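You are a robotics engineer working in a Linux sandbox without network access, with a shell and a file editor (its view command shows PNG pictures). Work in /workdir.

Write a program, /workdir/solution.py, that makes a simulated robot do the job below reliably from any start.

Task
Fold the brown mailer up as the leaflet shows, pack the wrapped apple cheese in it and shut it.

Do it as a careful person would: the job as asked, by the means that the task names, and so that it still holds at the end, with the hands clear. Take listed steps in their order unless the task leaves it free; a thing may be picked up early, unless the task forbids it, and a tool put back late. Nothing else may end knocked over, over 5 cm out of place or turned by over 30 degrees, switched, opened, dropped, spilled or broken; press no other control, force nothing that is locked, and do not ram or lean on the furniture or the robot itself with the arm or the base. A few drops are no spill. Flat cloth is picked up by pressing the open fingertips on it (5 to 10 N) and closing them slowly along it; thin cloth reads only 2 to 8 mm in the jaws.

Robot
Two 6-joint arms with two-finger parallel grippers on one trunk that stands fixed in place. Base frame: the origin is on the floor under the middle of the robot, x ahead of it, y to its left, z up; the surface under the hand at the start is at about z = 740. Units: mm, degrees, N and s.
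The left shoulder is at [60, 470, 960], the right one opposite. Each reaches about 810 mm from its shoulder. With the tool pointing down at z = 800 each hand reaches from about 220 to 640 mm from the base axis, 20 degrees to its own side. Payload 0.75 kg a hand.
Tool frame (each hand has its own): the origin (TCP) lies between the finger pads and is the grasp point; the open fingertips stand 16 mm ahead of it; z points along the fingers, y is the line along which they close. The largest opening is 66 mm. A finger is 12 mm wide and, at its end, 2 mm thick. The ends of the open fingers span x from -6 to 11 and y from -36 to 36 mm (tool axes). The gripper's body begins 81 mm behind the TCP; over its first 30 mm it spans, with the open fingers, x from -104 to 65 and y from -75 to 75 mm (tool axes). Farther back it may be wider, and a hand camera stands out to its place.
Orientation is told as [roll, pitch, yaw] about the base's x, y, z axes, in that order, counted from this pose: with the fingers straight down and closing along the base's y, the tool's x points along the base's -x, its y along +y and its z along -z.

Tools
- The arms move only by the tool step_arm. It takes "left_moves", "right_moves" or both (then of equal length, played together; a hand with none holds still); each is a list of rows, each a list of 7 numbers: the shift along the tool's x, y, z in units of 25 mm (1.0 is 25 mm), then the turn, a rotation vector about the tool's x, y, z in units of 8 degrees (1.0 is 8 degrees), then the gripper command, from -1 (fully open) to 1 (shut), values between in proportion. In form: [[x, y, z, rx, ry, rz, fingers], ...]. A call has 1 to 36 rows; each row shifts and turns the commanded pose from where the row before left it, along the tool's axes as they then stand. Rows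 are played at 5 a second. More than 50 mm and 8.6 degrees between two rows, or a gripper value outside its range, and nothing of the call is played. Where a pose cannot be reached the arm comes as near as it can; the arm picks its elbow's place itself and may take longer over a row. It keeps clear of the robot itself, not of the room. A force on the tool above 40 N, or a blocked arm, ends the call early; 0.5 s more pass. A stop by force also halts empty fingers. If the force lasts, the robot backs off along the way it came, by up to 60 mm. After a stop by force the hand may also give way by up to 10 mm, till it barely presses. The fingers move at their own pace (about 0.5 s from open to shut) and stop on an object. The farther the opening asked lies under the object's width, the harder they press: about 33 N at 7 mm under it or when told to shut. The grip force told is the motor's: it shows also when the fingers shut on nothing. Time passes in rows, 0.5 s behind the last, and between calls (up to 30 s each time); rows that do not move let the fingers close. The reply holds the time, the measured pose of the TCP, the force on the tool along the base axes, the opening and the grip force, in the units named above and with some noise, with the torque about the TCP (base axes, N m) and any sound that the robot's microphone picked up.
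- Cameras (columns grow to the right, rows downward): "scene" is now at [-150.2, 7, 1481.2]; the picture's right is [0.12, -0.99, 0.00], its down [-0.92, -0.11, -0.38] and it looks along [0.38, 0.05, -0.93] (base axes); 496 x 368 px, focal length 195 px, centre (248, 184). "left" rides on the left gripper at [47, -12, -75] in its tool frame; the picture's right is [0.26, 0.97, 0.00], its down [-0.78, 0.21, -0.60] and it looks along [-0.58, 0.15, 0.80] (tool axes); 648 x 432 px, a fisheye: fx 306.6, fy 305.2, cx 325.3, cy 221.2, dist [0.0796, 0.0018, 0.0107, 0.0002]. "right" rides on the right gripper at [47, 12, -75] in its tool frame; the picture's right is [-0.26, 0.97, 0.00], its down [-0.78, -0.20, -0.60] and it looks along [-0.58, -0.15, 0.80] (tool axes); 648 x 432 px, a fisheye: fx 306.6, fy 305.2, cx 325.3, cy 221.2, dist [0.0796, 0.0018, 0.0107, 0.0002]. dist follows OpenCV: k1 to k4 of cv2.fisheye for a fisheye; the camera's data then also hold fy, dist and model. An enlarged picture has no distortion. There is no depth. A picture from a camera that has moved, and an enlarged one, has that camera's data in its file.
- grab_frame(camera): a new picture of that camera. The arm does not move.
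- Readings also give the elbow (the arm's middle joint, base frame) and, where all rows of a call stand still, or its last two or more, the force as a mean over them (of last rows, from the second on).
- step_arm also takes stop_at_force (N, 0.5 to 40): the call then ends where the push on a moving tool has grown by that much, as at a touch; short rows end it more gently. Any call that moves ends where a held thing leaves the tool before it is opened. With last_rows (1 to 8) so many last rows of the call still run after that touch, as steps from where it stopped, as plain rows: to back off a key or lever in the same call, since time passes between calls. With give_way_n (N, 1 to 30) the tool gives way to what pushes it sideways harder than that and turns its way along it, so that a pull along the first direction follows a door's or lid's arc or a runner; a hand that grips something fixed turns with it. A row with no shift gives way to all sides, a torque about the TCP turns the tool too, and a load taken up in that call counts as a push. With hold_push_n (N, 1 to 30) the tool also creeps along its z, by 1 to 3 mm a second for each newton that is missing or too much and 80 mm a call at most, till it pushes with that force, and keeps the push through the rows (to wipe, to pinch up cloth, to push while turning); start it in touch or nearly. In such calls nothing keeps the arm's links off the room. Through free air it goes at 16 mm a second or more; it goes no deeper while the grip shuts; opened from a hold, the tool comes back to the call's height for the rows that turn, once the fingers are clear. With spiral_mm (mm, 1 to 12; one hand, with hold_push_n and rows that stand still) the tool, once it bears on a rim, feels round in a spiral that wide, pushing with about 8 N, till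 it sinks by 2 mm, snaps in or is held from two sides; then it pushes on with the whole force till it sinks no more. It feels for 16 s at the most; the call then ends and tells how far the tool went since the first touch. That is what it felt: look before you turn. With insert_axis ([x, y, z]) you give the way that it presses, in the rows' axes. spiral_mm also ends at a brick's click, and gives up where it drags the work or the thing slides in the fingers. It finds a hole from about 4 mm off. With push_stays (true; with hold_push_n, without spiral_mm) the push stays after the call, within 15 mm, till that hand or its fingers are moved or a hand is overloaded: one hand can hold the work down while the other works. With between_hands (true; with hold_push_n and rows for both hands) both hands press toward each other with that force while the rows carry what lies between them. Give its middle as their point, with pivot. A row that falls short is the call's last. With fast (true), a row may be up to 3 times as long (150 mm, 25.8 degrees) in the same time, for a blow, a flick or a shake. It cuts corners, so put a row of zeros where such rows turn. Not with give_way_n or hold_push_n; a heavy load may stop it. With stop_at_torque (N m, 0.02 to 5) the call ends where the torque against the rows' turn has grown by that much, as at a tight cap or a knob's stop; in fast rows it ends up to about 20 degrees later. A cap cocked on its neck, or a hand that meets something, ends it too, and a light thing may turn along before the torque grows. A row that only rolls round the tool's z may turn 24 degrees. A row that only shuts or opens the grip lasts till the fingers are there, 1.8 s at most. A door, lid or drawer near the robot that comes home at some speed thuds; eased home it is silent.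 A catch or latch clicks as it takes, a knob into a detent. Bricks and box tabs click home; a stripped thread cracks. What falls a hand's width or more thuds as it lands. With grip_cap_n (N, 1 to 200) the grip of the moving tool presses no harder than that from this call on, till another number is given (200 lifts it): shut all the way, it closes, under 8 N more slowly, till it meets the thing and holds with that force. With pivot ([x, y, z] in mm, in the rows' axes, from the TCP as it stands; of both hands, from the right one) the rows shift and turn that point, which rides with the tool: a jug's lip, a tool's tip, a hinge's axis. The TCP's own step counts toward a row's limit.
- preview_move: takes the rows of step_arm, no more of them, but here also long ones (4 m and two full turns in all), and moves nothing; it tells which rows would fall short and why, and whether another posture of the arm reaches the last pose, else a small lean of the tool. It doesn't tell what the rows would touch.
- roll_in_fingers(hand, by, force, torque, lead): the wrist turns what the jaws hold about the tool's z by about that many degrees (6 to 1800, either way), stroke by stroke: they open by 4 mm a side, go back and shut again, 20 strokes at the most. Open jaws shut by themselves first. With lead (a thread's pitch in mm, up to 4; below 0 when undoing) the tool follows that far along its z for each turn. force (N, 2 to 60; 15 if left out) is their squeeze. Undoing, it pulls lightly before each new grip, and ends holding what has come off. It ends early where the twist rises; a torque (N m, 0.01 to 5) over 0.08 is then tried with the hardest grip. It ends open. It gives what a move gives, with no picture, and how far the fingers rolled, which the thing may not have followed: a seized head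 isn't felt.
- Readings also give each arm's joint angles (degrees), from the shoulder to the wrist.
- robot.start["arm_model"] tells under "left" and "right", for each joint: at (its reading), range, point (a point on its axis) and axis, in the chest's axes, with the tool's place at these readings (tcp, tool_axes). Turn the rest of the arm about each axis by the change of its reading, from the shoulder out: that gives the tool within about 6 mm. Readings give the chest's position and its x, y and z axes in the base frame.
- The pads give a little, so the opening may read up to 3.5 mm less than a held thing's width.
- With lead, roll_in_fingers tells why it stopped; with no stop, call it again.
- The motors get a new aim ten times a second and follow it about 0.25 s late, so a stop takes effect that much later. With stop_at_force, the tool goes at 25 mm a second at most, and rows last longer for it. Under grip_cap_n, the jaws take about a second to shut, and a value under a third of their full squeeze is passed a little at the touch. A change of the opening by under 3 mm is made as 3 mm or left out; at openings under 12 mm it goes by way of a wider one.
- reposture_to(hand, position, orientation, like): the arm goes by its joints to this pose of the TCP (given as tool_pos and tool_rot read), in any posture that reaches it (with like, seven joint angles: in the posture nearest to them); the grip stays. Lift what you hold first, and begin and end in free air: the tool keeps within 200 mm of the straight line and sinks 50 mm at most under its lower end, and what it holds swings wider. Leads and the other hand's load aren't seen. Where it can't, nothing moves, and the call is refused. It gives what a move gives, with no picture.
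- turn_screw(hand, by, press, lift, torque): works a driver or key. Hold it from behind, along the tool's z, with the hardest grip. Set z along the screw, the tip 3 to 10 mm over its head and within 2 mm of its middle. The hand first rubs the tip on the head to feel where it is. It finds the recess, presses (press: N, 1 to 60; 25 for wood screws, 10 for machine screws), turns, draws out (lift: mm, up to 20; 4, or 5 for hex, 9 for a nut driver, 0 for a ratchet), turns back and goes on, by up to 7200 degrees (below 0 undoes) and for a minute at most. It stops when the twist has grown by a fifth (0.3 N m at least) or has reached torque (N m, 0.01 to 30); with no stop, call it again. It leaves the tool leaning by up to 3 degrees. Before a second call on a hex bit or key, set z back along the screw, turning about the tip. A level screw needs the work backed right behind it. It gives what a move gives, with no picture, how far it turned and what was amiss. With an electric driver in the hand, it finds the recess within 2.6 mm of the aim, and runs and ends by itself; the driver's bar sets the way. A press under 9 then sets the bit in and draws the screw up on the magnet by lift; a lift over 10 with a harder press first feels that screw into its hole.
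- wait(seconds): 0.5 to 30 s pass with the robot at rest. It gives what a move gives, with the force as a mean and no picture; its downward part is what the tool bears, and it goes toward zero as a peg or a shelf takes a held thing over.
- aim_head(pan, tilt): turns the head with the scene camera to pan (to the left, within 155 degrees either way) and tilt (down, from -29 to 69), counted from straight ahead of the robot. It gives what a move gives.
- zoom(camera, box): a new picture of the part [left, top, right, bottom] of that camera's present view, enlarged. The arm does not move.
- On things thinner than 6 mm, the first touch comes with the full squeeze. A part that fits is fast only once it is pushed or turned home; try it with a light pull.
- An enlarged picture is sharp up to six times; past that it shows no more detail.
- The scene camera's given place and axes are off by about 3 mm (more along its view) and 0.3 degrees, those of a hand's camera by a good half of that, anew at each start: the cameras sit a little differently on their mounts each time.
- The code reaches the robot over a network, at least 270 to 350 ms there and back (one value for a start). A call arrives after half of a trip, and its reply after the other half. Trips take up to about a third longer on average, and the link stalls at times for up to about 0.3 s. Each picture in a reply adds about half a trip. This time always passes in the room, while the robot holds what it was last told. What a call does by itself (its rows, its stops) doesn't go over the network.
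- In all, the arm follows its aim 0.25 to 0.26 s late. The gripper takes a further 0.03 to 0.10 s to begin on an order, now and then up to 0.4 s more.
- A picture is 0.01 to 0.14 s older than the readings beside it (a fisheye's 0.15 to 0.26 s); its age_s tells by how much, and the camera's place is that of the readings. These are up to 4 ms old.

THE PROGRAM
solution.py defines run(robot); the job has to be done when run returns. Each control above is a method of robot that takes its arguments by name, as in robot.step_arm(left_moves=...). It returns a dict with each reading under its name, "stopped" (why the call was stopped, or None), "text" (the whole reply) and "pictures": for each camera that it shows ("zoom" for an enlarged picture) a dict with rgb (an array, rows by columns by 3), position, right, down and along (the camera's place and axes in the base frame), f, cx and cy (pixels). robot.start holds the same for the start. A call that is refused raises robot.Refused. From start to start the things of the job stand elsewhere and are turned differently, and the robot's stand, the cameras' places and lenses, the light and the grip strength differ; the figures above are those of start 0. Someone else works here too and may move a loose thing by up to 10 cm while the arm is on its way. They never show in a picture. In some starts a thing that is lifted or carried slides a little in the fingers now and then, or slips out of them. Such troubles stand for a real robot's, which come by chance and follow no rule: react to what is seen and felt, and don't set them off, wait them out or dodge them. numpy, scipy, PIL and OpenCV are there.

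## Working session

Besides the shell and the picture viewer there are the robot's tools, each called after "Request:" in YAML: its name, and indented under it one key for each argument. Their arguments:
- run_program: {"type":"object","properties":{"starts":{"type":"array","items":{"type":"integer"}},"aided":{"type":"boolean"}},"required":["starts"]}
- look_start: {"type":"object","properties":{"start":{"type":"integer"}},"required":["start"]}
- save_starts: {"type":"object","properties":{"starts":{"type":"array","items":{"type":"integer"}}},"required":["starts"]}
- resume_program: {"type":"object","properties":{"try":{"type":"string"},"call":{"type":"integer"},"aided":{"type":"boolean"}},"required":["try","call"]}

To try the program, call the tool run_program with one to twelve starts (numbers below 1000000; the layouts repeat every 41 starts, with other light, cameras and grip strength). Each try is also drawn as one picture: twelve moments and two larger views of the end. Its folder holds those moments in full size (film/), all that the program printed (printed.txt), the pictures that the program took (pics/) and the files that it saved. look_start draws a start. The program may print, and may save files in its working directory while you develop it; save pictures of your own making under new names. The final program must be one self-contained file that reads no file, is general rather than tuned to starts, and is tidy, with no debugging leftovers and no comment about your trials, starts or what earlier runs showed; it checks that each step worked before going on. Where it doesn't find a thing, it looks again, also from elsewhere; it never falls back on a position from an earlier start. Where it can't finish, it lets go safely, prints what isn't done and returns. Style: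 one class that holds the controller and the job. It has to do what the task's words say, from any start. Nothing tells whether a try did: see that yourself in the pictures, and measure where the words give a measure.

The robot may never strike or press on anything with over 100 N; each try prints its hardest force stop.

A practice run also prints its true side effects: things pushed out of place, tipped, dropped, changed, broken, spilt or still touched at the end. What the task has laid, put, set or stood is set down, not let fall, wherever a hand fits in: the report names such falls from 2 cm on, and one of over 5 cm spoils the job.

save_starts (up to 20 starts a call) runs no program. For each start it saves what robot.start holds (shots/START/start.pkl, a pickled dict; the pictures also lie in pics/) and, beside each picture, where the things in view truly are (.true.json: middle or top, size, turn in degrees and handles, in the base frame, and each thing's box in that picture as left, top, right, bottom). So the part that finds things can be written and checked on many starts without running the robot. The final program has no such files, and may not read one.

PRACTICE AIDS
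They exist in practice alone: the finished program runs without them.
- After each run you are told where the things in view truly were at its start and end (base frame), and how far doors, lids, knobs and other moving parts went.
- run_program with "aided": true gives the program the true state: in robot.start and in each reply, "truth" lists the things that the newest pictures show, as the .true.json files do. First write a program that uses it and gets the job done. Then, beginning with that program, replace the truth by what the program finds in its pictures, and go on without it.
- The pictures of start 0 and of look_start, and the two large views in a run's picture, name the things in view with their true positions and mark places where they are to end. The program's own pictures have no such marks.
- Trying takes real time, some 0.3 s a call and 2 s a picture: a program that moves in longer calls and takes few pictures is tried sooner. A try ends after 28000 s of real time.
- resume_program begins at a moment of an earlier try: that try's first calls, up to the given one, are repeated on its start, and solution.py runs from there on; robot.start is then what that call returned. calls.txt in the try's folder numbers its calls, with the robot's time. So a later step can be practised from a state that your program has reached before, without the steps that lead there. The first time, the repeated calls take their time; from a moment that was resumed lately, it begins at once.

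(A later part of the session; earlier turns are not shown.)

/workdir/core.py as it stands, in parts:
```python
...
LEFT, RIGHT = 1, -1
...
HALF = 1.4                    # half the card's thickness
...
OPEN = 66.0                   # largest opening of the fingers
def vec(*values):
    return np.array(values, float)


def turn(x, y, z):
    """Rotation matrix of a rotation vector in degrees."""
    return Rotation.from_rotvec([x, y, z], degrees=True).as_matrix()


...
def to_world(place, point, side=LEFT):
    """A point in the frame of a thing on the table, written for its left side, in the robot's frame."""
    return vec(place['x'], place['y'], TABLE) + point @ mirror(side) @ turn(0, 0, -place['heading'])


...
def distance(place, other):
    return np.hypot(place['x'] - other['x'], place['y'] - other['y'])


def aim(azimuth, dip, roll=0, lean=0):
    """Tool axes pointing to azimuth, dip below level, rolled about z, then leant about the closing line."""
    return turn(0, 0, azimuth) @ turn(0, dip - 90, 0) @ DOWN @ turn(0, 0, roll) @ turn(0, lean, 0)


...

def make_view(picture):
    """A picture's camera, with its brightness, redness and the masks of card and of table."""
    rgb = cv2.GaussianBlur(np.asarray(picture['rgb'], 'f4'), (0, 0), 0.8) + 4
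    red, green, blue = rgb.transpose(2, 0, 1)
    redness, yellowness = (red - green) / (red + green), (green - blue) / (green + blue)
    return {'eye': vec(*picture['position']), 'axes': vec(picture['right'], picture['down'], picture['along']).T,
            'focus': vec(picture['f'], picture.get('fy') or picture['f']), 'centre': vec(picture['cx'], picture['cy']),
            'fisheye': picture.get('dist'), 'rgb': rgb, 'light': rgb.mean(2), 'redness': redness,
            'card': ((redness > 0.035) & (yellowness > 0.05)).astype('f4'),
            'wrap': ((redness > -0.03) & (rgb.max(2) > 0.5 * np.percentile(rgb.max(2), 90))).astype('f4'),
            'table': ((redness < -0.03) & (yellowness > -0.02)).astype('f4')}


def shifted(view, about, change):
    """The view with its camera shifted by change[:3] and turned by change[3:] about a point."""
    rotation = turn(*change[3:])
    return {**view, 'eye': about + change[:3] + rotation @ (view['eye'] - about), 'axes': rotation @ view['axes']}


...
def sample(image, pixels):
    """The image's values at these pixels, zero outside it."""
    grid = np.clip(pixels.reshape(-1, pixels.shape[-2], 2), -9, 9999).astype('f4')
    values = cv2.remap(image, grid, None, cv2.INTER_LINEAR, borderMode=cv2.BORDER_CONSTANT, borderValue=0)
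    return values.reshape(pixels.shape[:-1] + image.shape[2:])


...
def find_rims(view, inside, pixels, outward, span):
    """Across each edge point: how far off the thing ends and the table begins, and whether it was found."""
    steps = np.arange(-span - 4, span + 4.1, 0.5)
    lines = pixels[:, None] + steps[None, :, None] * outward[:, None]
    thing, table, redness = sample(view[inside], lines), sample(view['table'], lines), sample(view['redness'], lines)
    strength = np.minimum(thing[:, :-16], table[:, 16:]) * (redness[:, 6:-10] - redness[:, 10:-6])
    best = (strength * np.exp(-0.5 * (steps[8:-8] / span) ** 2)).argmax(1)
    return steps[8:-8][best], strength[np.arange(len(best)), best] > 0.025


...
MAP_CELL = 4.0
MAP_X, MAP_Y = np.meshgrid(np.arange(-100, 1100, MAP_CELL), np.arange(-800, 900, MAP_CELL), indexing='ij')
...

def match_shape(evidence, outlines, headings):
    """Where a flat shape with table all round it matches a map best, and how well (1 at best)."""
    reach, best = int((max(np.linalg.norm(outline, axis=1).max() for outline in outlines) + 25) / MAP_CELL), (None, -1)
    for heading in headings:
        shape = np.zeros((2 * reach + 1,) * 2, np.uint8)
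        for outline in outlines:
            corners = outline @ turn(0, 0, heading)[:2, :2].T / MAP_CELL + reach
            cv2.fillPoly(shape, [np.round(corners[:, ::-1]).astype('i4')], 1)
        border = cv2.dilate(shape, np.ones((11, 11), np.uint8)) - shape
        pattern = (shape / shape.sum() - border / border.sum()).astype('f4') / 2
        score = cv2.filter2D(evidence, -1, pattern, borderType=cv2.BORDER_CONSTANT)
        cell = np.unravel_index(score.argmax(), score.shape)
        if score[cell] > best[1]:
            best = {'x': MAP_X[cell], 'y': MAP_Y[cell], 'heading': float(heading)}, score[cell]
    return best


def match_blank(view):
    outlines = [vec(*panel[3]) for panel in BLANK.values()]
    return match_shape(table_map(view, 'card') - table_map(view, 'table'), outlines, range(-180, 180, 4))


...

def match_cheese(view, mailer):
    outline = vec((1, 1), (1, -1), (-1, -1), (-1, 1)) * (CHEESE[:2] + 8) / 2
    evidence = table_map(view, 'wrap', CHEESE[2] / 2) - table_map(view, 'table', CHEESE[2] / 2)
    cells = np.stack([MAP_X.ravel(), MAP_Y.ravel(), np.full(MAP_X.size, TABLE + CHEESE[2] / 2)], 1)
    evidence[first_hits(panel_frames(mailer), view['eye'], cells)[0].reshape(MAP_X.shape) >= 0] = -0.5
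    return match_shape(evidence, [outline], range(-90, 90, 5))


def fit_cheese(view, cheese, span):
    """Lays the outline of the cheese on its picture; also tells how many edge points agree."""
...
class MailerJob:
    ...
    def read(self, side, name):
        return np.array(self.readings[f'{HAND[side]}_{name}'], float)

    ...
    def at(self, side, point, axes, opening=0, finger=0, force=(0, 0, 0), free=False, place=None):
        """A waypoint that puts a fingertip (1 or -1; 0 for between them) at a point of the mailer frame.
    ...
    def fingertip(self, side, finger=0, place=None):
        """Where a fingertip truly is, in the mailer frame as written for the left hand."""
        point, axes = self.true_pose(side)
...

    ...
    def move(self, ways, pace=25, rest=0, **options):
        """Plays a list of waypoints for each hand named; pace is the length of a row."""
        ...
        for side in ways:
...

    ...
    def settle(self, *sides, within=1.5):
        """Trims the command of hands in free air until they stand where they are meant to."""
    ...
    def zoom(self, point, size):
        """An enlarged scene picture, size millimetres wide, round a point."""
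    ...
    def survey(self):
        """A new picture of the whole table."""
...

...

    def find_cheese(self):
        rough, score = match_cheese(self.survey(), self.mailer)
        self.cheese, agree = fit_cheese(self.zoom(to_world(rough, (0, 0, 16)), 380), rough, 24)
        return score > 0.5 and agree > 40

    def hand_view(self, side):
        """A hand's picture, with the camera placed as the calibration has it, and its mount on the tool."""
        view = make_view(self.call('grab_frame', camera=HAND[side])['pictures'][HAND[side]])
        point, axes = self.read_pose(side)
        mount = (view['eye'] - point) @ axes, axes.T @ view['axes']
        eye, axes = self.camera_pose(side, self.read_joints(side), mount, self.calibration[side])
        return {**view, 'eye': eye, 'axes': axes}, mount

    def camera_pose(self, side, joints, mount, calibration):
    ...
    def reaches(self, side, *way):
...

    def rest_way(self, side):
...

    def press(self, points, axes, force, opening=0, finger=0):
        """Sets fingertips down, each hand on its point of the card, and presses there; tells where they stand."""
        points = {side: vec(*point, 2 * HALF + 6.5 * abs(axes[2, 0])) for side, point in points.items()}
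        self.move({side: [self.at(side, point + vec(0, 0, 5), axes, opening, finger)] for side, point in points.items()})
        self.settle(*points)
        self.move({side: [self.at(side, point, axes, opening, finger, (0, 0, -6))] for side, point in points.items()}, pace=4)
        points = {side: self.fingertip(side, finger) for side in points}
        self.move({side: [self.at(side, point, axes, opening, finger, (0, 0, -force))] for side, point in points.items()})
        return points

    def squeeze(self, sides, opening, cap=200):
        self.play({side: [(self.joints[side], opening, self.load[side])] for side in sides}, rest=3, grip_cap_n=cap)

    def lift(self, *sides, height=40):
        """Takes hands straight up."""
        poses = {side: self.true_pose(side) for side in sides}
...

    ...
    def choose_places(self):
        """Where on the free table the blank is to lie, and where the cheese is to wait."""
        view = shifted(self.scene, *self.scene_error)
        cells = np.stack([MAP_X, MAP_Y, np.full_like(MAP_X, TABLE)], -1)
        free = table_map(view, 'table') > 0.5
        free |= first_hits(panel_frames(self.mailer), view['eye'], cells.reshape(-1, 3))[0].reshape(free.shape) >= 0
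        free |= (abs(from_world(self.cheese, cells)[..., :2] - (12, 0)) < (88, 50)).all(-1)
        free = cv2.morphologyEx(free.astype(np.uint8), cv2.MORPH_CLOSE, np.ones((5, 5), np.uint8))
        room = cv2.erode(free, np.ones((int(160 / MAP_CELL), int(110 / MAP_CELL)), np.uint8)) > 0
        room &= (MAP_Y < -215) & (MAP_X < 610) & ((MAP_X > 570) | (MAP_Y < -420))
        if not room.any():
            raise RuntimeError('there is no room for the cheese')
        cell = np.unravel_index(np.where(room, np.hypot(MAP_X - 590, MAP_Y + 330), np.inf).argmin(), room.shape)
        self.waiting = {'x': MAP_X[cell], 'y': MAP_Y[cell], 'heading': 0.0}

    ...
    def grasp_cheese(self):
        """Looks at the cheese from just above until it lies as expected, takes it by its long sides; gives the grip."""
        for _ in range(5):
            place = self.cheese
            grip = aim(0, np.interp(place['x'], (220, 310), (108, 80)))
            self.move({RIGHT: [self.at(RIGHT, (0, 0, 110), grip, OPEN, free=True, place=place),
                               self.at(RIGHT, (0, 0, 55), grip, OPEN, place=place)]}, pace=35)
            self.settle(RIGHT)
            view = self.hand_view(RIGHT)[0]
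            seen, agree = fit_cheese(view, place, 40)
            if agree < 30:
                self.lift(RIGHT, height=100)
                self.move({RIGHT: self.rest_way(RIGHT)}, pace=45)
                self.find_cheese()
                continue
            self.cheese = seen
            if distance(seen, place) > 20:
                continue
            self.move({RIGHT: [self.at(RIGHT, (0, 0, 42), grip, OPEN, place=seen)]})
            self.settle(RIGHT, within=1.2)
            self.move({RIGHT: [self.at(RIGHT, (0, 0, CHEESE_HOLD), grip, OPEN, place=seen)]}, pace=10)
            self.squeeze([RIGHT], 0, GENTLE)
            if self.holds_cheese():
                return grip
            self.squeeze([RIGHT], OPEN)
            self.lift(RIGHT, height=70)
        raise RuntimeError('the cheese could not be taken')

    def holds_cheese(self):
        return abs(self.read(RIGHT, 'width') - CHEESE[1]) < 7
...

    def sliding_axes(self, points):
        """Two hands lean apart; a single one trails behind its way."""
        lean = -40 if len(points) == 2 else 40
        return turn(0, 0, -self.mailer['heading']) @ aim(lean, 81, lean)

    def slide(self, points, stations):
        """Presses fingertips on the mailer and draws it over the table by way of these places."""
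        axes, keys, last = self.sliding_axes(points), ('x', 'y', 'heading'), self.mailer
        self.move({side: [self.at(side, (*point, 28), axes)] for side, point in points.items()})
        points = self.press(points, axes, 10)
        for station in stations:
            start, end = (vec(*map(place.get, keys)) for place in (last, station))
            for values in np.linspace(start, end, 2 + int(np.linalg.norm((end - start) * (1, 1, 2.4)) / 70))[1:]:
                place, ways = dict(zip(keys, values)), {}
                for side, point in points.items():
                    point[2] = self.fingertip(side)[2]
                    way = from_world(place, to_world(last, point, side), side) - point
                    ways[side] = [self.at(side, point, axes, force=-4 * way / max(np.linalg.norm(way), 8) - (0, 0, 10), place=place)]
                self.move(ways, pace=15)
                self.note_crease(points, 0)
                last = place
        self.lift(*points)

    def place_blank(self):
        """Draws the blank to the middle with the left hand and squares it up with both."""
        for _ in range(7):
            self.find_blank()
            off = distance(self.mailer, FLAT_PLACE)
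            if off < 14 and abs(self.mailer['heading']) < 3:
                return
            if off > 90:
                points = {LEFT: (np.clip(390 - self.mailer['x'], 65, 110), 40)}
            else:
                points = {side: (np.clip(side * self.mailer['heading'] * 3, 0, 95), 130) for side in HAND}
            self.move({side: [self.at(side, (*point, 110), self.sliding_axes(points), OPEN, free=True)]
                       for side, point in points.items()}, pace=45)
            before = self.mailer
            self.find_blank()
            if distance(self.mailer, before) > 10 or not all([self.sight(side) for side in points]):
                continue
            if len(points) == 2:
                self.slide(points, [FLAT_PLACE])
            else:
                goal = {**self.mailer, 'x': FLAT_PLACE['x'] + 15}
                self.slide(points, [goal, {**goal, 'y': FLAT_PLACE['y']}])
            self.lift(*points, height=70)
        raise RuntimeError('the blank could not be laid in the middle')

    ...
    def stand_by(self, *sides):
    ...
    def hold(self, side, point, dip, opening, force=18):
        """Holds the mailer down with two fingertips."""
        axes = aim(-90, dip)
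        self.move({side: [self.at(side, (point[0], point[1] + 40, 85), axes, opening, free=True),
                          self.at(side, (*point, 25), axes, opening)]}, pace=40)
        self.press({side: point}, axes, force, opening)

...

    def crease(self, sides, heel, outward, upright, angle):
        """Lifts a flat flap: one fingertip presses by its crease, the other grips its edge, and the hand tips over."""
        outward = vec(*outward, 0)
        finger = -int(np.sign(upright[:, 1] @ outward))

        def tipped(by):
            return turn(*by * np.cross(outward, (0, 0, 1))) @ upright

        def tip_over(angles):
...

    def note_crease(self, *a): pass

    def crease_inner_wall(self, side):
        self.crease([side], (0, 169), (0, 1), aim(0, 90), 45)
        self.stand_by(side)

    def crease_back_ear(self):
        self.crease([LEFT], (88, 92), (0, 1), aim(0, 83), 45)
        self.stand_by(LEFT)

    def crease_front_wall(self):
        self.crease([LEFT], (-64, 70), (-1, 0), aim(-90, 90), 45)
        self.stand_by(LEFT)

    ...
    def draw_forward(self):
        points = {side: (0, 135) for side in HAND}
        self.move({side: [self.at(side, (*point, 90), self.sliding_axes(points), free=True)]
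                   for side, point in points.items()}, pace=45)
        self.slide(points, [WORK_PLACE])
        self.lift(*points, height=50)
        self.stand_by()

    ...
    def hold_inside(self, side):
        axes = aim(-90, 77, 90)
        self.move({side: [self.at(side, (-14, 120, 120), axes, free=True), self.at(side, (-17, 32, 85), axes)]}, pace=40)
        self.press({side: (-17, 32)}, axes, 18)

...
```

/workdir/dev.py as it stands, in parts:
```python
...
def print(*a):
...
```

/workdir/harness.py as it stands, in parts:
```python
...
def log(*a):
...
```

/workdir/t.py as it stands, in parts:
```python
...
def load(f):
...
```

View /workdir/pics/a.png

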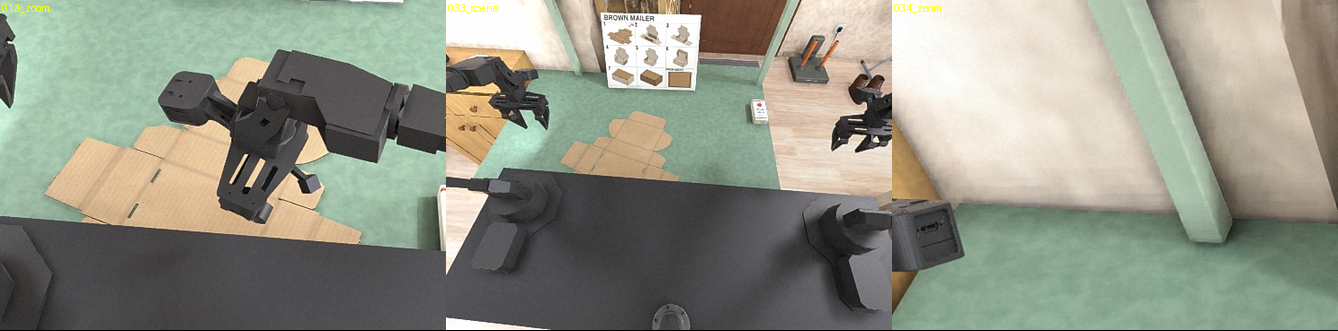

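```bash
cd /workdir && python3 - <<'E'
s=open('core.py').read()
a=s.index("def make_view(picture):"); b=s.index("def shifted(")
s=s[:a]+'''def make_view(picture):
    """A picture's camera, its colours with the cast taken out by the green table, and masks of card, wrap and table."""
    rgb = cv2.GaussianBlur(np.asarray(picture['rgb'], 'f4'), (0, 0), 0.8) + 4
    red, green, blue = rgb.transpose(2, 0, 1)
    light, redness, yellowness = rgb.mean(2), (red - green) / (red + green), (green - blue) / (green + blue)
    greenish = (redness < -0.02) & (yellowness > 0) & (light > 60)
    if greenish.mean() > 0.02:
        redness -= np.clip(np.median(redness[greenish]) + 0.07, -0.03, 0.03)
    table = (redness < -0.033) & (yellowness > -0.02)
    bright = np.median(light[table]) if table.any() else 128
    return {'eye': vec(*picture['position']), 'axes': vec(picture['right'], picture['down'], picture['along']).T,
            'focus': vec(picture['f'], picture.get('fy') or picture['f']), 'centre': vec(picture['cx'], picture['cy']),
            'fisheye': picture.get('dist'), 'light': light, 'table': (table & (light > 0.3 * bright)).astype('f4'),
            'card': ((redness > 0.03) & (yellowness > 0.05)).astype('f4'), 'card cue': redness,
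            'wrap': ((redness > -0.033) & (rgb.max(2) > 0.7 * bright)).astype('f4'), 'wrap cue': redness + 0.08 * np.log(light)}


'''+s[b:]
s=s.replace('''    thing, table, redness = sample(view[inside], lines), sample(view['table'], lines), sample(view['redness'], lines)
    strength = np.minimum(thing[:, :-16], table[:, 16:]) * (redness[:, 6:-10] - redness[:, 10:-6])''','''    thing, table, cue = (sample(view[name], lines) for name in (inside, 'table', inside + ' cue'))
    strength = np.minimum(thing[:, :-16], table[:, 16:]) * (cue[:, 6:-10] - cue[:, 10:-6])''')
s=s.replace('''def match_shape(evidence, outlines, headings):
    """Where a flat shape with table all round it matches a map best, and how well (1 at best)."""''','''def match_shape(evidence, outlines, headings, allowed):
    """Where in the allowed cells a flat shape with table all round it matches a map best, and how well (1 at best)."""''')
s=s.replace("score = cv2.filter2D(evidence, -1, pattern, borderType=cv2.BORDER_CONSTANT)","score = cv2.filter2D(evidence, -1, pattern, borderType=cv2.BORDER_CONSTANT) * allowed")
s=s.replace("outlines, range(-180, 180, 4))","outlines, range(-180, 180, 4),\n                       (MAP_X > 120) & (MAP_X < 650))")
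s=s.replace('''def match_cheese(view, mailer):''','''def match_cheese(view, mailer, near=None):''')
s=s.replace('''    return match_shape(evidence, [outline], range(-90, 90, 5))''','''    allowed = (MAP_X > 180) & (MAP_X < 760) & (MAP_Y > -650) & (MAP_Y < 250)
    if near:
        allowed &= np.hypot(MAP_X - near['x'], MAP_Y - near['y']) < 140
    return match_shape(evidence, [outline], range(-90, 90, 5), allowed)''')
s=s.replace('''    def find_cheese(self):
        rough, score = match_cheese(self.survey(), self.mailer)
        self.cheese, agree = fit_cheese(self.zoom(to_world(rough, (0, 0, 16)), 380), rough, 24)
        return score > 0.5 and agree > 40
''','''    def find_cheese(self):
        """Finds the cheese on the table: near where it was last, else anywhere within reach."""
        view = self.survey()
        for near in (self.cheese, None):
            rough, score = match_cheese(view, self.mailer, near)
            if score > 0.3:
                seen, agree = fit_cheese(self.zoom(to_world(rough, (0, 0, 16)), 380), rough, 24)
                print('cheese', score * 100, agree, seen)
                if agree > 40:
                    self.cheese = seen
                    return True
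        return False
''')
s=s.replace('''            self.squeeze([RIGHT], OPEN)
            self.lift(RIGHT, height=70)
            self.move({RIGHT: self.rest_way(RIGHT)}, pace=45)
            if self.find_cheese()''','''            self.squeeze([RIGHT], OPEN)
            self.cheese = self.waiting
            self.lift(RIGHT, height=70)
            self.move({RIGHT: self.rest_way(RIGHT)}, pace=45)
            if self.find_cheese()''')
s=s.replace("(int(160 / MAP_CELL), int(110 / MAP_CELL))","(int(160 / MAP_CELL), int(130 / MAP_CELL))").replace("MAP_Y + 330","MAP_Y + 310")
s=s.replace('''    def sliding_axes(self, points):
        """Two hands lean apart; a single one trails behind its way."""
        lean = -40 if len(points) == 2 else 40
        return turn(0, 0, -self.mailer['heading']) @ aim(lean, 81, lean)
''','''    def sliding_axes(self, points):
        """Two hands lean apart; a single one trails behind its way."""
        lean = -40 if len(points) == 2 else 40
        return {side: turn(0, 0, -side * self.mailer['heading'] / 2) @ aim(lean, 81, lean) for side in points}
''').replace("-side * self.mailer['heading'] / 2","-side * self.mailer['heading'] * 0.7")
s=s.replace("[self.at(side, (*point, 28), axes)] for side","[self.at(side, (*point, 28), axes[side])] for side").replace("self.at(side, point, axes, force=-4","self.at(side, point, axes[side], force=-4")
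s=s.replace("self.sliding_axes(points), OPEN","self.sliding_axes(points)[side], OPEN").replace("self.sliding_axes(points), free","self.sliding_axes(points)[side], free")
a=s.index("    def press(self"); b=s.index("    def squeeze(")
s=s[:a]+'''    def press(self, points, axes, force, opening=0, finger=0):
        """Sets fingertips down, each hand on its point of the card, and presses there; tells where they stand."""
        def go(rise, push, pace=25):
            self.move({side: [self.at(side, point + vec(0, 0, rise), axes[side], opening, finger, (0, 0, -push))]
                       for side, point in points.items()}, pace)

        points = {side: vec(*point, 2 * HALF + 6.5 * abs(axes[side][2, 0])) for side, point in points.items()}
        go(5, 0)
        self.settle(*points)
        go(0, 6, 4)
        points = {side: self.fingertip(side, finger) for side in points}
        go(0, force)
        return points

'''+s[b:]
s=s.replace("self.press({side: point}, axes, force, opening)","self.press({side: point}, {side: axes}, force, opening)").replace("self.press({side: (-17, 32)}, axes, 18)","self.press({side: (-17, 32)}, {side: axes}, 18)")
# crease: one hand only
a=s.index("    def crease(self"); b=s.index("    def note_crease")
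s=s[:a]+'''    def crease(self, side, heel, outward, upright, angle=45):
        """Lifts a flat flap: one fingertip presses by its crease, the other grips its edge, and the hand tips over."""
        outward = vec(*outward, 0)
        finger = -int(np.sign(upright[:, 1] @ outward))

        def tipped(by):
            return turn(*by * np.cross(outward, (0, 0, 1))) @ upright

        def tip_over(*angles):
            width = self.read(side, 'width')
            self.move({side: [{**self.at(side, heel, tipped(by), width, finger, (0, 0, -17)), 'opening': 0}
                              for by in angles]}, pace=10)

        self.move({side: [self.at(side, (*heel, 70), tipped(-1.9), OPEN, finger, free=True)]}, pace=40)
        self.press({side: heel}, {side: tipped(-1.9)}, 17, OPEN, finger)
        self.note_crease([side], finger)
        self.squeeze([side], 0, 10)
        heel = self.fingertip(side, finger)
        self.note_crease([side], finger)
        tip_over(-1.9, -1.9, -1.2, -0.7, 0, 1, 3, 7)
        self.note_crease([side], finger)
        if self.read(side, 'width') > 52:
            while angle > 30 and not self.reaches(side, self.at(side, heel, tipped(angle + 3), 57, finger)):
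                angle -= 2
            tip_over(20, angle, angle, angle)
            self.note_crease([side], finger, True)
            tip_over(20)
        self.squeeze([side], OPEN)
        self.lift(side, height=70)
        self.stand_by(side)

'''+s[b:]
s=s.replace('''        self.crease([side], (0, 169), (0, 1), aim(0, 90), 45)
        self.stand_by(side)''','''        self.crease(side, (0, 169), (0, 1), aim(0, 90))''').replace('''        self.crease([LEFT], (88, 92), (0, 1), aim(0, 83), 45)
        self.stand_by(LEFT)''','''        self.crease(LEFT, (88, 92), (0, 1), aim(0, 83))''').replace('''        self.crease([LEFT], (-64, 70), (-1, 0), aim(-90, 90), 45)
        self.stand_by(LEFT)''','''        self.crease(LEFT, (-64, 70), (-1, 0), aim(-90, 90))''')
s=s.replace("points = {LEFT: (np.clip(390 - self.mailer['x'], 65, 110), 40)}","points = {LEFT: (max(np.clip(80 + self.mailer['heading'], 55, 115), min(350 - self.mailer['x'], 150)), 10)}")
s=s.replace("            if distance(seen, place) > 20:","            print('hand', agree, distance(seen, place))\n            if distance(seen, place) > 20:")
open('core.py','w').write(s)
E
cat > t2.py <<'E'
from t import *
import glob,os
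# scene finds on run pictures
for r in sorted(glob.glob('runs/02[1-3]*')+glob.glob('runs/05[89]*')):
    out=[]
    m=None
    for f in sorted(glob.glob(r+'/pics/*_scene.png'))[1:]:
        v=make_view(load(f[:-4])); m,sc=match_blank(v); c,s2=match_cheese(v,m)
        out.append(f"{sc:.2f}/{s2:.2f}({c['x']:.0f},{c['y']:.0f})")
    print(r[5:],*list(dict.fromkeys(out))[:5])
v=make_view(load('runs/059_start0/pics/019_right'))
cal=vec(0.7,0.1,0.1,-2.7,-0.4,-3.7,-1.8,-1.4,-0.8,0.3,0.2,0.1)
for f in('019','030','040'): print(fit_cheese(make_view(load(f'runs/059_start0/pics/{f}_right')),{'x':352,'y':-84,'heading':0},40))
E
python3 t2.py; python3 dry.py | cut -c1-400
```

```text
021_start121 0.74/0.75(284,-232)
021_start39 0.73/0.77(280,-236)
021_start80 0.76/0.77(280,-228)
022_start2 0.72/0.78(488,-72)
022_start39 0.73/0.78(280,-236) 0.73/0.77(280,-236)
023_start2 0.72/0.77(492,-72) 0.64/0.72(464,-76) 0.72/0.70(588,-240) 0.72/0.69(588,-240) 0.68/0.70(592,-240)
023_start39 0.73/0.76(280,-236) 0.61/0.77(280,-236) 0.73/0.71(592,-340) 0.73/0.71(588,-340) 0.69/0.71(588,-340)
058_start0 0.79/0.82(360,-84) 0.79/0.82(356,-84) 0.66/0.79(356,-84) 0.80/0.82(348,-24) 0.80/0.67(588,-252)
058_start14 0.79/0.80(424,-272) 0.79/0.78(424,-272) 0.70/0.78(420,-272) 0.79/0.75(604,-332) 0.79/0.76(604,-332)
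058_start29 0.80/0.83(368,-72) 0.68/0.83(368,-72) 0.80/0.53(600,-260) 0.77/0.53(600,-260)
058_start7 0.81/0.82(384,-224) 0.70/0.73(380,-224) 0.81/0.71(588,-328) 0.81/0.72(588,-328) 0.76/0.72(588,-328)
059_start0 0.80/0.82(360,-84) 0.79/0.82(356,-84) 0.66/0.80(356,-84) 0.79/0.81(360,-84) 0.79/0.82(360,-84)
059_start12 0.65/0.73(268,-136) 0.65/0.74(268,-136) 0.45/0.73(268,-136) 0.65/0.48(588,-324)
059_start29 0.80/0.83(368,-72) 0.68/0.83(368,-72) 0.80/0.83(384,-128) 0.80/0.52(588,-260) 0.80/0.51(588,-264)
({'x': np.float64(348.72959131127186), 'y': np.float64(-83.27169289723724), 'heading': np.float64(-6.020540535062541)}, 70)
({'x': np.float64(349.2785566283938), 'y': np.float64(-83.48560827881984), 'heading': np.float64(-5.863679140222551)}, 61)
({'x': np.float64(349.2312186104644), 'y': np.float64(-83.38830680730915), 'heading': np.float64(-5.954802085527499)}, 69)
hand 99 0.0
0 27 27 222 | hand 99 0.0
1 27 23 222 | hand 99 0.0
2 27 27 222 | hand 99 0.0
3 27 23 222 | hand 99 0.0
4 27 20 222 | hand 99 0.0
5 27 25 222 | hand 99 0.0
6 26 22 222 | hand 99 0.0
7 27 24 222 | hand 99 0.0
8 27 20 222 | hand 99 0.0
9 27 27 222 | hand 99 0.0
10 27 22 222 | hand 99 0.0
11 26 25 224 | hand 99 0.0
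12 27 27 200 | hand 99 0.0
13 27 27 222 | hand 99 0.0
14 26 27 224 | hand 99 0.0
15 27 25 222 | hand 99 0.0
16 27 23 222 | hand 99 0.0
17 27 26 222 | hand 99 0.0
18 27 27 214 | hand 99 0.0
19 27 24 222 | hand 99 0.0
20 28 27 210 | hand 99 0.0
21 29 26 225 | hand 99 0.0
22 27 23 222 | hand 99 0.0
23 26 27 224 | hand 99 0.0
24 27 27 222 | hand 99 0.0
25 27 27 223 | hand 99 0.0
26 27 27 223 | hand 99 0.0
27 27 20 222 | hand 99 0.0
28 26 24 224 | hand 99 0.0
29 25 27 226 | hand 99 0.0
30 27 27 222 | hand 99 0.0
31 27 27 223 | hand 99 0.0
32 28 27 225 | hand 99 0.0
33 27 23 222 | hand 99 0.0
34 27 27 222 | hand 99 0.0
35 27 22 223 | hand 99 0.0
36 26 23 222 | hand 99 0.0
37 27 20 222 | hand 99 0.0
38 27 23 222 | hand 99 0.0
39 20 27 207 | hand 99 0.0
40 27 27 222 | 
```

Request:
run_program:
  starts: [0,29,12]
  aided: true

```text
start 0: the program ran to its end; ended at 496 s after 279 calls; force stops 2, the hardest at 120 N; side effects: none; picture: runs/060_start0/film.png
truly, at the start (base frame, mm): brown mailer middle [370.0, 352.0, 741.0], turned -73.0 degrees; wrapped apple cheese middle [352.0, -80.0, 756.0], turned -90.0 degrees; brown mailer inside top [374.0, 353.0, 743.0], turned -73.0 degrees; brown mailer left outer wall middle [332.0, 477.0, 741.0], turned to 0.0 degrees (shut 90.0, open 0.0); brown mailer left wall top middle [322.0, 510.0, 741.0], turned to 0.0 degrees (shut 90.0, open 0.0); brown mailer left front ear middle [247.0, 443.0, 741.0], turned to -0.0 degrees (shut 90.0, open 0.0); brown mailer left inner wall middle [312.0, 543.0, 741.0], turned to 0.0 degrees (shut 90.0, open 0.0); brown mailer left back ear middle [422.0, 496.0, 741.0], turned to 0.0 degrees (shut 90.0, open 0.0); brown mailer front wall middle [281.0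, 325.0, 741.0], turned to 0.0 degrees (shut 90.0, open 0.0); brown mailer right front ear middle [318.0, 208.0, 741.0], turned to -0.0 degrees (shut 90.0, open 0.0); brown mailer right inner wall middle [428.0, 162.0, 741.0], turned to 0.0 degrees (shut 90.0, open 0.0); brown mailer back wall middle [459.0, 379.0, 741.0], turned to -0.0 degrees (shut 90.0, open 0.0); brown mailer right wall top middle [418.0, 195.0, 741.0], turned to 0.0 degrees (shut 90.0, open 0.0); brown mailer left lid wing middle [515.0, 512.0, 741.0], turned to 0.0 degrees (shut 90.0, open 0.0); brown mailer right outer wall middle [408.0, 228.0, 741.0], turned to 0.0 degrees (shut 90.0, open 0.0); brown mailer lid middle [546.0, 406.0, 741.0], turned to 0.0 degrees (shut 90.0, open 0.0)
truly, at the end (base frame, mm): brown mailer middle [363.0, 1.0, 741.0], turned -87.0 degrees; wrapped apple cheese middle [486.0, -244.0, 756.0], turned -105.0 degrees; brown mailer inside top [367.0, 2.0, 743.0], turned -87.0 degrees; brown mailer left outer wall middle [358.0, 131.0, 741.0], turned to -0.0 degrees (shut 90.0, open 0.0); brown mailer left wall top middle [356.0, 166.0, 742.0], turned to 0.3 degrees (shut 90.0, open 0.0); brown mailer right front ear middle [277.0, -125.0, 742.0], turned to 1.2 degrees (shut 90.0, open 0.0); brown mailer left back ear middle [400.0, 97.0, 776.0], turned to 91.3 degrees (shut 90.0, open 0.0); brown mailer left inner wall middle [355.0, 199.0, 751.0], turned to 16.8 degrees (shut 90.0, open 0.0); brown mailer left front ear middle [266.0, 120.0, 742.0], turned to 0.2 degrees (shut 90.0, open 0.0); brown mailer right wall top middle [371.0, -163.0, 742.0], turned to 0.8 degrees (shut 90.0, open 0.0); brown mailer right inner wall middle [372.0, -196.0, 751.0], turned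 to 17.2 degrees (shut 90.0, open 0.0); brown mailer right outer wall middle [369.0, -128.0, 741.0], turned to 0.0 degrees (shut 90.0, open 0.0); brown mailer left lid wing middle [443.0, 115.0, 863.0], turned to 1.3 degrees (shut 90.0, open 0.0); brown mailer right back ear middle [408.0, -92.0, 776.0], turned to 90.1 degrees (shut 90.0, open 0.0); brown mailer back wall middle [431.0, 4.0, 773.0], turned to 78.8 degrees (shut 90.0, open 0.0); brown mailer front wall middle [271.0, -3.0, 742.0], turned to 0.0 degrees (shut 90.0, open 0.0)
truly, parts that move: brown mailer left outer wall turns from 90 (shut) to 0 (open) degrees: 0 at the start, -0.5 to 0.1 on the way, -0 at the end; brown mailer left wall top turns from 90 (shut) to 0 (open) degrees: 0 at the start, -1.1 to 0.3 on the way, 0.3 at the end; brown mailer left front ear turns from 90 (shut) to 0 (open) degrees: -0 at the start, -0 to 0.2 on the way, 0.2 at the end; brown mailer left inner wall turns from 90 (shut) to 0 (open) degrees: 0 at the start, 0 to 46.9 on the way, 16.8 at the end; brown mailer left back ear turns from 90 (shut) to 0 (open) degrees: 0 at the start, -42.4 to 157.5 on the way, 91.3 at the end; brown mailer front wall turns from 90 (shut) to 0 (open) degrees: 0 at the start, 0 to 0 on the way, 0 at the end; brown mailer right front ear turns from 90 (shut) to 0 (open) degrees: -0 at the start, -0 to 3.7 on the way, 1.2 at the end; brown mailer right inner wall turns from 90 (shut) to 0 (open) degrees: 0 at the start, 0 to 47.5 on the way, 17.2 at the end

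start 29: the program ran to its end; ended at 463 s after 268 calls; force stops 3, the hardest at 51 N; side effects: none; picture: runs/060_start29/film.png
truly, at the start (base frame, mm): brown mailer middle [410.0, 317.0, 741.0], turned -55.0 degrees; wrapped apple cheese middle [360.0, -72.0, 756.0], turned -91.0 degrees; brown mailer inside top [413.0, 319.0, 743.0], turned -55.0 degrees; brown mailer left front ear middle [265.0, 366.0, 741.0], turned to -0.0 degrees (shut 90.0, open 0.0); brown mailer left wall top middle [316.0, 453.0, 741.0], turned to 0.0 degrees (shut 90.0, open 0.0); brown mailer left outer wall middle [336.0, 424.0, 741.0], turned to 0.0 degrees (shut 90.0, open 0.0); brown mailer left inner wall middle [297.0, 481.0, 741.0], turned to 0.0 degrees (shut 90.0, open 0.0); brown mailer right front ear middle [404.0, 164.0, 741.0], turned to -0.0 degrees (shut 90.0, open 0.0); brown mailer left back ear middle [416.0, 470.0, 741.0], turned to 0.0 degrees (shut 90.0, open 0.0); brown mailer front wall middle [333.0, 265.0, 741.0], turned to 0.0 degrees (shut 90.0, open 0.0); brown mailer back wall middle [486.0, 370.0, 741.0], turned to -0.0 degrees (shut 90.0, open 0.0); brown mailer right wall top middle [503.0, 181.0, 741.0], turned to 0.0 degrees (shut 90.0, open 0.0); brown mailer right outer wall middle [483.0, 210.0, 741.0], turned to 0.0 degrees (shut 90.0, open 0.0); brown mailer right inner wall middle [523.0, 153.0, 741.0], turned to 0.0 degrees (shut 90.0, open 0.0); brown mailer left lid wing middle [500.0, 513.0, 741.0], turned to 0.0 degrees (shut 90.0, open 0.0); brown mailer lid middle [562.0, 422.0, 741.0], turned to 0.0 degrees (shut 90.0, open 0.0)
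truly, at the end (base frame, mm): brown mailer middle [388.0, 14.0, 741.0], turned -86.0 degrees; wrapped apple cheese middle [597.0, -243.0, 756.0], turned -90.0 degrees; brown mailer inside top [392.0, 15.0, 743.0], turned -86.0 degrees; brown mailer right outer wall middle [396.0, -115.0, 741.0], turned to -0.0 degrees (shut 90.0, open 0.0); brown mailer right wall top middle [398.0, -150.0, 742.0], turned to 0.1 degrees (shut 90.0, open 0.0); brown mailer left front ear middle [288.0, 131.0, 742.0], turned to 0.0 degrees (shut 90.0, open 0.0); brown mailer right inner wall middle [400.0, -183.0, 751.0], turned to 16.8 degrees (shut 90.0, open 0.0); brown mailer right front ear middle [304.0, -114.0, 742.0], turned to 1.3 degrees (shut 90.0, open 0.0); brown mailer right back ear middle [473.0, -100.0, 769.0], turned to -23.8 degrees (shut 90.0, open 0.0); brown mailer left wall top middle [377.0, 179.0, 742.0], turned to 1.2 degrees (shut 90.0, open 0.0); brown mailer left inner wall middle [375.0, 212.0, 751.0], turned to 16.7 degrees (shut 90.0, open 0.0); brown mailer left outer wall middle [379.0, 144.0, 742.0], turned to 0.0 degrees (shut 90.0, open 0.0); brown mailer right lid wing middle [476.0, -90.0, 864.0], turned to 0.2 degrees (shut 90.0, open 0.0); brown mailer left back ear middle [421.0, 112.0, 776.0], turned to 89.8 degrees (shut 90.0, open 0.0); brown mailer back wall middle [454.0, 19.0, 773.0], turned to 80.3 degrees (shut 90.0, open 0.0); brown mailer front wall middle [295.0, 8.0, 742.0], turned to 0.0 degrees (shut 90.0, open 0.0)
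truly, parts that move: brown mailer left front ear turns from 90 (shut) to 0 (open) degrees: -0 at the start, -0 to 0.1 on the way, 0 at the end; brown mailer left wall top turns from 90 (shut) to 0 (open) degrees: 0 at the start, -1.6 to 1.3 on the way, 1.2 at the end; brown mailer left outer wall turns from 90 (shut) to 0 (open) degrees: 0 at the start, -0.6 to 0.2 on the way, 0 at the end; brown mailer left inner wall turns from 90 (shut) to 0 (open) degrees: 0 at the start, 0 to 46.6 on the way, 16.7 at the end; brown mailer right front ear turns from 90 (shut) to 0 (open) degrees: -0 at the start, -0 to 3.9 on the way, 1.3 at the end; brown mailer left back ear turns from 90 (shut) to 0 (open) degrees: 0 at the start, -43.2 to 155 on the way, 89.8 at the end; brown mailer front wall turns from 90 (shut) to 0 (open) degrees: 0 at the start, 0 to 0.1 on the way, 0 at the end; brown mailer back wall turns from 90 (shut) to 0 (open) degrees: -0 at the start, -0.1 to 152 on the way, 80.3 at the end

start 12: the program ran to its end; ended at 350 s after 215 calls; force stops 0; side effects: parcel box is still touched; picture: runs/060_start12/film.png
truly, at the start (base frame, mm): brown mailer middle [252.0, 242.0, 741.0], turned -106.0 degrees; wrapped apple cheese middle [256.0, -131.0, 756.0], turned -86.0 degrees; brown mailer inside top [256.0, 241.0, 743.0], turned -106.0 degrees; brown mailer right back ear middle [306.0, 98.0, 741.0], turned to 0.0 degrees (shut 90.0, open 0.0); brown mailer right inner wall middle [196.0, 51.0, 741.0], turned to 0.0 degrees (shut 90.0, open 0.0); brown mailer right wall top middle [206.0, 84.0, 741.0], turned to 0.0 degrees (shut 90.0, open 0.0); brown mailer right outer wall middle [215.0, 117.0, 741.0], turned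 to 0.0 degrees (shut 90.0, open 0.0); brown mailer right lid wing middle [399.0, 84.0, 741.0], turned to 0.0 degrees (shut 90.0, open 0.0); brown mailer back wall middle [341.0, 216.0, 741.0], turned to -0.0 degrees (shut 90.0, open 0.0); brown mailer lid middle [429.0, 190.0, 741.0], turned to 0.0 degrees (shut 90.0, open 0.0); brown mailer left wall top middle [298.0, 400.0, 741.0], turned to 0.0 degrees (shut 90.0, open 0.0); brown mailer left outer wall middle [288.0, 366.0, 741.0], turned to 0.0 degrees (shut 90.0, open 0.0); brown mailer left inner wall middle [308.0, 433.0, 741.0], turned to 0.0 degrees (shut 90.0, open 0.0); brown mailer front wall middle [163.0, 268.0, 741.0], turned to 0.0 degrees (shut 90.0, open 0.0); brown mailer left front ear middle [198.0, 385.0, 741.0], turned to -0.0 degrees (shut 90.0, open 0.0); brown mailer tuck flap middle [513.0, 165.0, 741.0], turned to 0.0 degrees (shut 90.0, open 0.0)
truly, at the end (base frame, mm): brown mailer middle [396.0, 14.0, 741.0], turned -89.0 degrees; wrapped apple cheese middle [584.0, -306.0, 756.0], turned -90.0 degrees; brown mailer inside top [400.0, 14.0, 743.0], turned -89.0 degrees; brown mailer left front ear middle [305.0, 136.0, 752.0], turned to 0.0 degrees (shut 90.0, open 0.0); brown mailer back wall middle [485.0, 15.0, 758.0], turned to 30.5 degrees (shut 90.0, open 0.0); brown mailer front wall middle [305.0, 13.0, 752.0], turned to 20.5 degrees (shut 90.0, open 0.0); brown mailer right outer wall middle [398.0, -116.0, 742.0], turned to 0.1 degrees (shut 90.0, open 0.0); brown mailer left wall top middle [395.0, 179.0, 742.0], turned to 0.3 degrees (shut 90.0, open 0.0); brown mailer left inner wall middle [394.0, 211.0, 753.0], turned to 20.3 degrees (shut 90.0, open 0.0); brown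 mailer left outer wall middle [395.0, 144.0, 742.0], turned to 0.0 degrees (shut 90.0, open 0.0); brown mailer right back ear middle [485.0, -107.0, 757.0], turned to 0.0 degrees (shut 90.0, open 0.0); brown mailer left back ear middle [477.0, 135.0, 766.0], turned to 21.6 degrees (shut 90.0, open 0.0); brown mailer lid middle [564.0, 16.0, 803.0], turned to -0.6 degrees (shut 90.0, open 0.0); brown mailer right front ear middle [308.0, -109.0, 752.0], turned to 0.0 degrees (shut 90.0, open 0.0); brown mailer right wall top middle [398.0, -151.0, 742.0], turned to 0.1 degrees (shut 90.0, open 0.0); brown mailer right lid wing middle [566.0, -95.0, 804.0], turned to 0.1 degrees (shut 90.0, open 0.0)
truly, parts that move: brown mailer right back ear turns from 90 (shut) to 0 (open) degrees: 0 at the start, 0 to 0.1 on the way, 0 at the end; brown mailer right inner wall turns from 90 (shut) to 0 (open) degrees: 0 at the start, 0 to 47.2 on the way, 19.1 at the end; brown mailer right wall top turns from 90 (shut) to 0 (open) degrees: 0 at the start, -0.4 to 0.3 on the way, 0.1 at the end; brown mailer right outer wall turns from 90 (shut) to 0 (open) degrees: 0 at the start, 0 to 0.1 on the way, 0.1 at the end; brown mailer right lid wing turns from 90 (shut) to 0 (open) degrees: 0 at the start, 0 to 0.1 on the way, 0.1 at the end; brown mailer back wall turns from 90 (shut) to 0 (open) degrees: -0 at the start, -0 to 74.6 on the way, 30.5 at the end; brown mailer lid turns from 90 (shut) to 0 (open) degrees: 0 at the start, -0.6 to 0 on the way, -0.6 at the end; brown mailer left wall top turns from 90 (shut) to 0 (open) degrees: 0 at the start, -0.6 to 0.3 on the way, 0.3 at the end
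```

```bash
cd /workdir && cat > l.sh <<'E'
# usage: sh l.sh RUN(prefix or -) [from-regex] [to-regex] [cols] [hide]
n=$1; [ "$n" = - ] && n=$(ls -d runs/*/ | tail -1 | cut -c6-8)
for r in runs/${n}*; do echo "#### $r"; grep -v '^ *[~^]*$' $r/log.txt | grep -v "File \|^ *self\.\|plans =\|try: f\|raceback\|getattr" | sed -n "/${2:-.}/,/${3:-NEVER}/p" | sed "s/ ear/E/g; s/: /=/g; s/, / /g; s/front/f/g; s/back/b/g; s/inner/in/g; s/outer/out/g; s/lid wing/W/g; s/ flap//g; s/  */ /g; s/ tip / /; s/\[ /[/g; s/ \]/]/g; s/the force on the tool passed its limit/FORCE/; s/(the readings.*//; s/; the commanded.*//" | sed -E "${5:+s/[LR](out|in|top|fE|bE)=-?[0-9]+ ?//g}" | cut -c1-${4:-150}; done
E
sh l.sh 060_start0 '>> crease_back_ear' '== overbend_front'; sh l.sh 060_start29 '>> crease_front' '== overbend_front'; sh l.sh 060_start12 '>> raise_back'; grep -h '!' runs/060_start[02]*/log.txt | cut -c1-150
```

```text
#### runs/060_start0
>> crease_b_ear
151 l [89.2 90. 4.6] err [0. -1. -0.] F [-3.9 4.4 21.9] w 65.1 [89.1 155. 2.4] 0.1
152 l [89.1 90.2 4.5] err [-0.1 -2.4 -0.] F [-3.2 3. 20.4] w 62.0 [88.9 152.1 2.5] 9.0
153 l [89.3 90.4 4.3] err [0.2 0. -0.3] F [-3.8 5.8 22.3] w 61.6 [89.1 151.5 11.8] 9.5
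154 l [89.9 94.7 6.1] err [0.9 1.7 -1.] F [-4.1 7.5 21.5] w 54.2 [89.9 132.7 44.7] 9.1
 ang 155 {Lin=16 LbE=48 Rin=16} [302.0 43.0 742.0] 2.0 0
 ang 160 {Lin=16 LbE=19 Rin=16} [302.0 40.0 742.0] 2.0 0
== crease_b_ear=call 161 t 241.7 303.9 36.0 2.1
>> raise_b_wall
170 l [96.7 118.3 14.3] err [-0.2 -0.3 -0.9] F [-7.3 4.1 2.7] w 8.2 [96.7 113.2 20.7]
 ang 171 {Lin=16 LbE=34 Rin=16} [303.0 41.0 741.0] 2.0 0
172 l [96.3 116.2 16.5] err [-0.5 -0.4 -1.1] F [0.6 1.4 3.4] w 2.0 [96.3 115. 18.1]
 ang 173 {Lin=16 LbE=38 Rin=16} [303.0 41.0 741.0] 2.0 0
174 l [54.1 117.6 39.5] err [-0.3 1. -0.3] F [3.2 -1.6 3.] w 2.0 [52.6 116.3 39.9]
 ang 175 {Lin=16 LbE=39 Rin=16 b=76} [302.0 42.0 741.0] 2.0 0
 ang 182 {Lin=16 LbE=22 Rin=16 b=34} [303.0 43.0 742.0] 2.0 0
== raise_b_wall=call 183 t 285.8 304.2 38.4 2.2
>> draw_forward
192 l [36. 116.2 4.3] err [-5. 0.5 -0.7] F [-11. 7.2 16.5] w 0.0 [36. 116.2 4.3] 25.4
192 r [37.6 157.1 1.5] err [1.2 0.4 -0.4] F [-8.1 -2.5 16.8] w 0.0 [37.6 157.1 1.5] 25.3
193 l [81.1 96.4 4.1] err [-3.3 1.7 -0.2] F [-10.9 8.6 17.8] w 0.0 [81.1 96.4 4.1] 26.0
193 r [76.5 177.7 1.8] err [2.1 0.6 0.4] F [-8.2 -2.9 12.9] w 0.0 [76.5 177.7 1.8] 25.8
 ang 197 {Lin=17 LbE=22 Rin=17 b=31} [380.0 9.0 742.0] 1.0 0
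== draw_forward=call 198 t 307.4 381.2 4.5 1.3
>> crease_f_wall
205 l [-65.2 71.6 4.2] err [-0.3 0.4 -0.5] F [5. -7. 10.2] w 65.9 [-131. 71.7 1.4] 0.1
206 l [-70.6 73.2 4.2] err [-0.5 1.9 -0.2] F [2.8 -4.6 11.1] w 55.4 [-126. 73.4 2.] 8.9
207 l [-73.8 73.9 4.1] err [5.2 0.9 -1.2] F [0.7 -0.4 16.6] w 38.2 [-111.8 73.9 8.7] 0.4
 ang 211 {Lin=17 LbE=22 Rin=17 b=31} [377.0 8.0 741.0] 1.0 0
== crease_f_wall=call 212 t 338.2 378.5 3.6 0.9
>> overbend_f_wall
 ! 220 ["left hand out of reach approached as far as the arm can=row 12 (row 12=the arm would meet the robot's body; short by 9.0 mm and 3.0 degrees)"
STOP None
 ang 226 {Lin=17 LbE=22 Rin=17 b=28} [376.0 4.0 742.0] 2.0 0
== overbend_f_wall=call 227 t 363.9 377.3 -0.1 1.6
#### runs/060_start29
>> crease_f_wall
205 l [-65.9 70.3 4.3] err [-0.2 0.3 0.] F [2.8 -4.3 9.8] w 65.8 [-131.6 70.7 1.7] 0.2
206 l [-69.7 71.3 4.1] err [1.6 1.3 0.] F [3. -2.2 9.1] w 54.3 [-124. 71.7 1.9] 10.0
207 l [-69.8 71.8 4.6] err [1.1 0.7 0.1] F [-3.6 5.3 21.6] w 51.7 [-121.2 72.3 10.6] 0.0
 ! 208 ["left hand out of reach approached as far as the arm can=row 1 (row 1=the arm can't take that pose from this posture; short by 0.0 mm and 3.0 
STOP None
 ang 214 {Lin=17 LbE=21 b=30 Rin=17} [390.0 8.0 742.0] 1.0 0
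== crease_f_wall=call 215 t 338.0 381.9 5.7 0.5
>> overbend_f_wall
 ! 227 stopped in row 9 (left hand)=FORCE at 40 N 
STOP stopped in row 9 (left hand)=the force on the tool passed i
 ang 233 {Lin=17 LbE=21 b=30 Rin=17} [398.0 7.0 742.0] 0.0 0
== overbend_f_wall=call 234 t 368.8 390.5 5.5 -0.4
#### runs/060_start12
>> raise_b_wall
163 l [97.3 119.2 14.] err [0.3 0.5 -1.2] F [-7.9 3.9 3.5] w 8.3 [97.3 113.9 20.4]
 ang 164 {Rin=19 Lin=20 LbE=36} [300.0 49.0 741.0] 1.0 0
165 l [97.1 117.2 16.8] err [0.2 0.5 -0.9] F [-5.9 4.4 4.2] w 1.8 [97.1 116. 18.2]
 ang 166 {Rin=19 Lin=20 LbE=40} [300.0 49.0 741.0] 1.0 0
167 l [54. 117.7 37.9] err [-0.3 1.1 -1.8] F [3.7 -2.3 1.5] w 1.8 [52.6 116.6 38.2]
 ang 168 {Rin=19 b=75 Lin=20 LbE=38} [298.0 50.0 742.0] 2.0 0
 ang 175 {Rin=19 b=34 Lin=20 LbE=22} [299.0 50.0 742.0] 1.0 0
== raise_b_wall=call 176 t 279.2 298.6 43.5 1.3
>> draw_forward
183 l [45.4 111. 5.1] err [-1.4 -0.2 0.] F [-9.8 7.7 17.2] w 0.0 [45.4 111. 5.1] 22.5
183 r [36.8 159.6 2.2] err [-3.1 0.9 -0.5] F [-10.5 -3.2 17.3] w 0.0 [36.8 159.6 2.2] 20.3
184 l [91.4 88.5 5.1] err [-0.6 0.2 -0.] F [-8.2 6.7 14.4] w 0.0 [91.4 88.5 5.1] 21.4
184 r [79.3 181.4 2.1] err [-2.8 1.7 -0.1] F [-9.9 -1.9 14.6] w 0.0 [79.3 181.4 2.1] 20.0
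 ang 188 {Rin=19 b=31 Lin=20 LbE=22} [383.0 9.0 742.0] 0.0 0
== draw_forward=call 189 t 299.0 382.2 2.2 0.5
>> crease_f_wall
196 l [-62.9 67.2 4.7] err [-0.1 -0. -0.3] F [-2.5 5.1 22.1] w 65.8 [-128.6 67.2 2.3] 0.1
197 l [-62.7 67.1 4.7] err [3.5 -0.1 -0.3] F [-0.9 2. 21.1] w 58.7 [-121.4 67.1 2.3] 9.1
198 l [-62.1 67.4 5.5] err [0.8 0.3 0.6] F [-3.9 5.9 22.9] w 58.4 [-120. 67.6 12.3] 8.4
199 l [-60. 68.1 6.] err [2.7 1.2 1.3] F [-5.7 7.7 23.8] w 58.4 [-101.4 68.4 47.2] 8.0
 ang 200 {Rin=19 b=31 Lin=20 f=47 LbE=22} [383.0 9.0 742.0] 0.0 0
 ang 205 {Rin=19 b=31 Lin=20 f=20 LbE=22} [383.0 9.0 741.0] 0.0 0
== crease_f_wall=call 206 t 334.6 382.1 2.0 0.4
>> overbend_f_wall
 ! 214 ["left hand out of reach approached as far as the arm can=row 1 (row 1=the arm would meet the robot's body; short by 5.0 mm and 1.0 degrees)"]
STOP None
 ! 215 ["left hand out of reach approached as far as the arm can=row 1 (row 1=the arm would meet the robot's body; short by 3.0 mm and 0.0 degrees)"]
ther exception occurred:
 d.step('overbend_f_wall')
 except Stopped as e=log('STOP',str(e)[:60]); s.recover()
 raise Stopped(reply['stopped'])
core.Stopped=None
   ! 220 ["left hand out of reach, approached as far as the arm can: row 12 (row 12: the arm would meet the robot's body; short by 9.0 mm and 3.0 degr
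   ! 257 ["left hand out of reach, approached as far as the arm can: row 7 (row 7: the arm would meet the robot's body; short by 15.0 mm and 3.0 degre
   ! 278 stopped in row 8 (right hand): the force on the tool passed its limit at 120 N (the readings are from after the stop); the commanded pose is 
   ! 279 stopped in row 3 (right hand): the force on the tool passed its limit at 49 N (the readings are from after the stop); the commanded pose is n
   ! 208 ["left hand out of reach, approached as far as the arm can: row 1 (row 1: the arm can't take that pose from this posture; short by 0.0 mm and
   ! 227 stopped in row 9 (left hand): the force on the tool passed its limit at 40 N (the readings are from after the stop); the commanded pose is no
   ! 267 stopped in row 9 (left hand): the force on the tool passed its limit at 51 N (the readings are from after the stop); the commanded pose is no
   ! 268 stopped in row 3 (left hand): the force on the tool passed its limit at 50 N (the readings are from after the stop); the commanded pose is no
```

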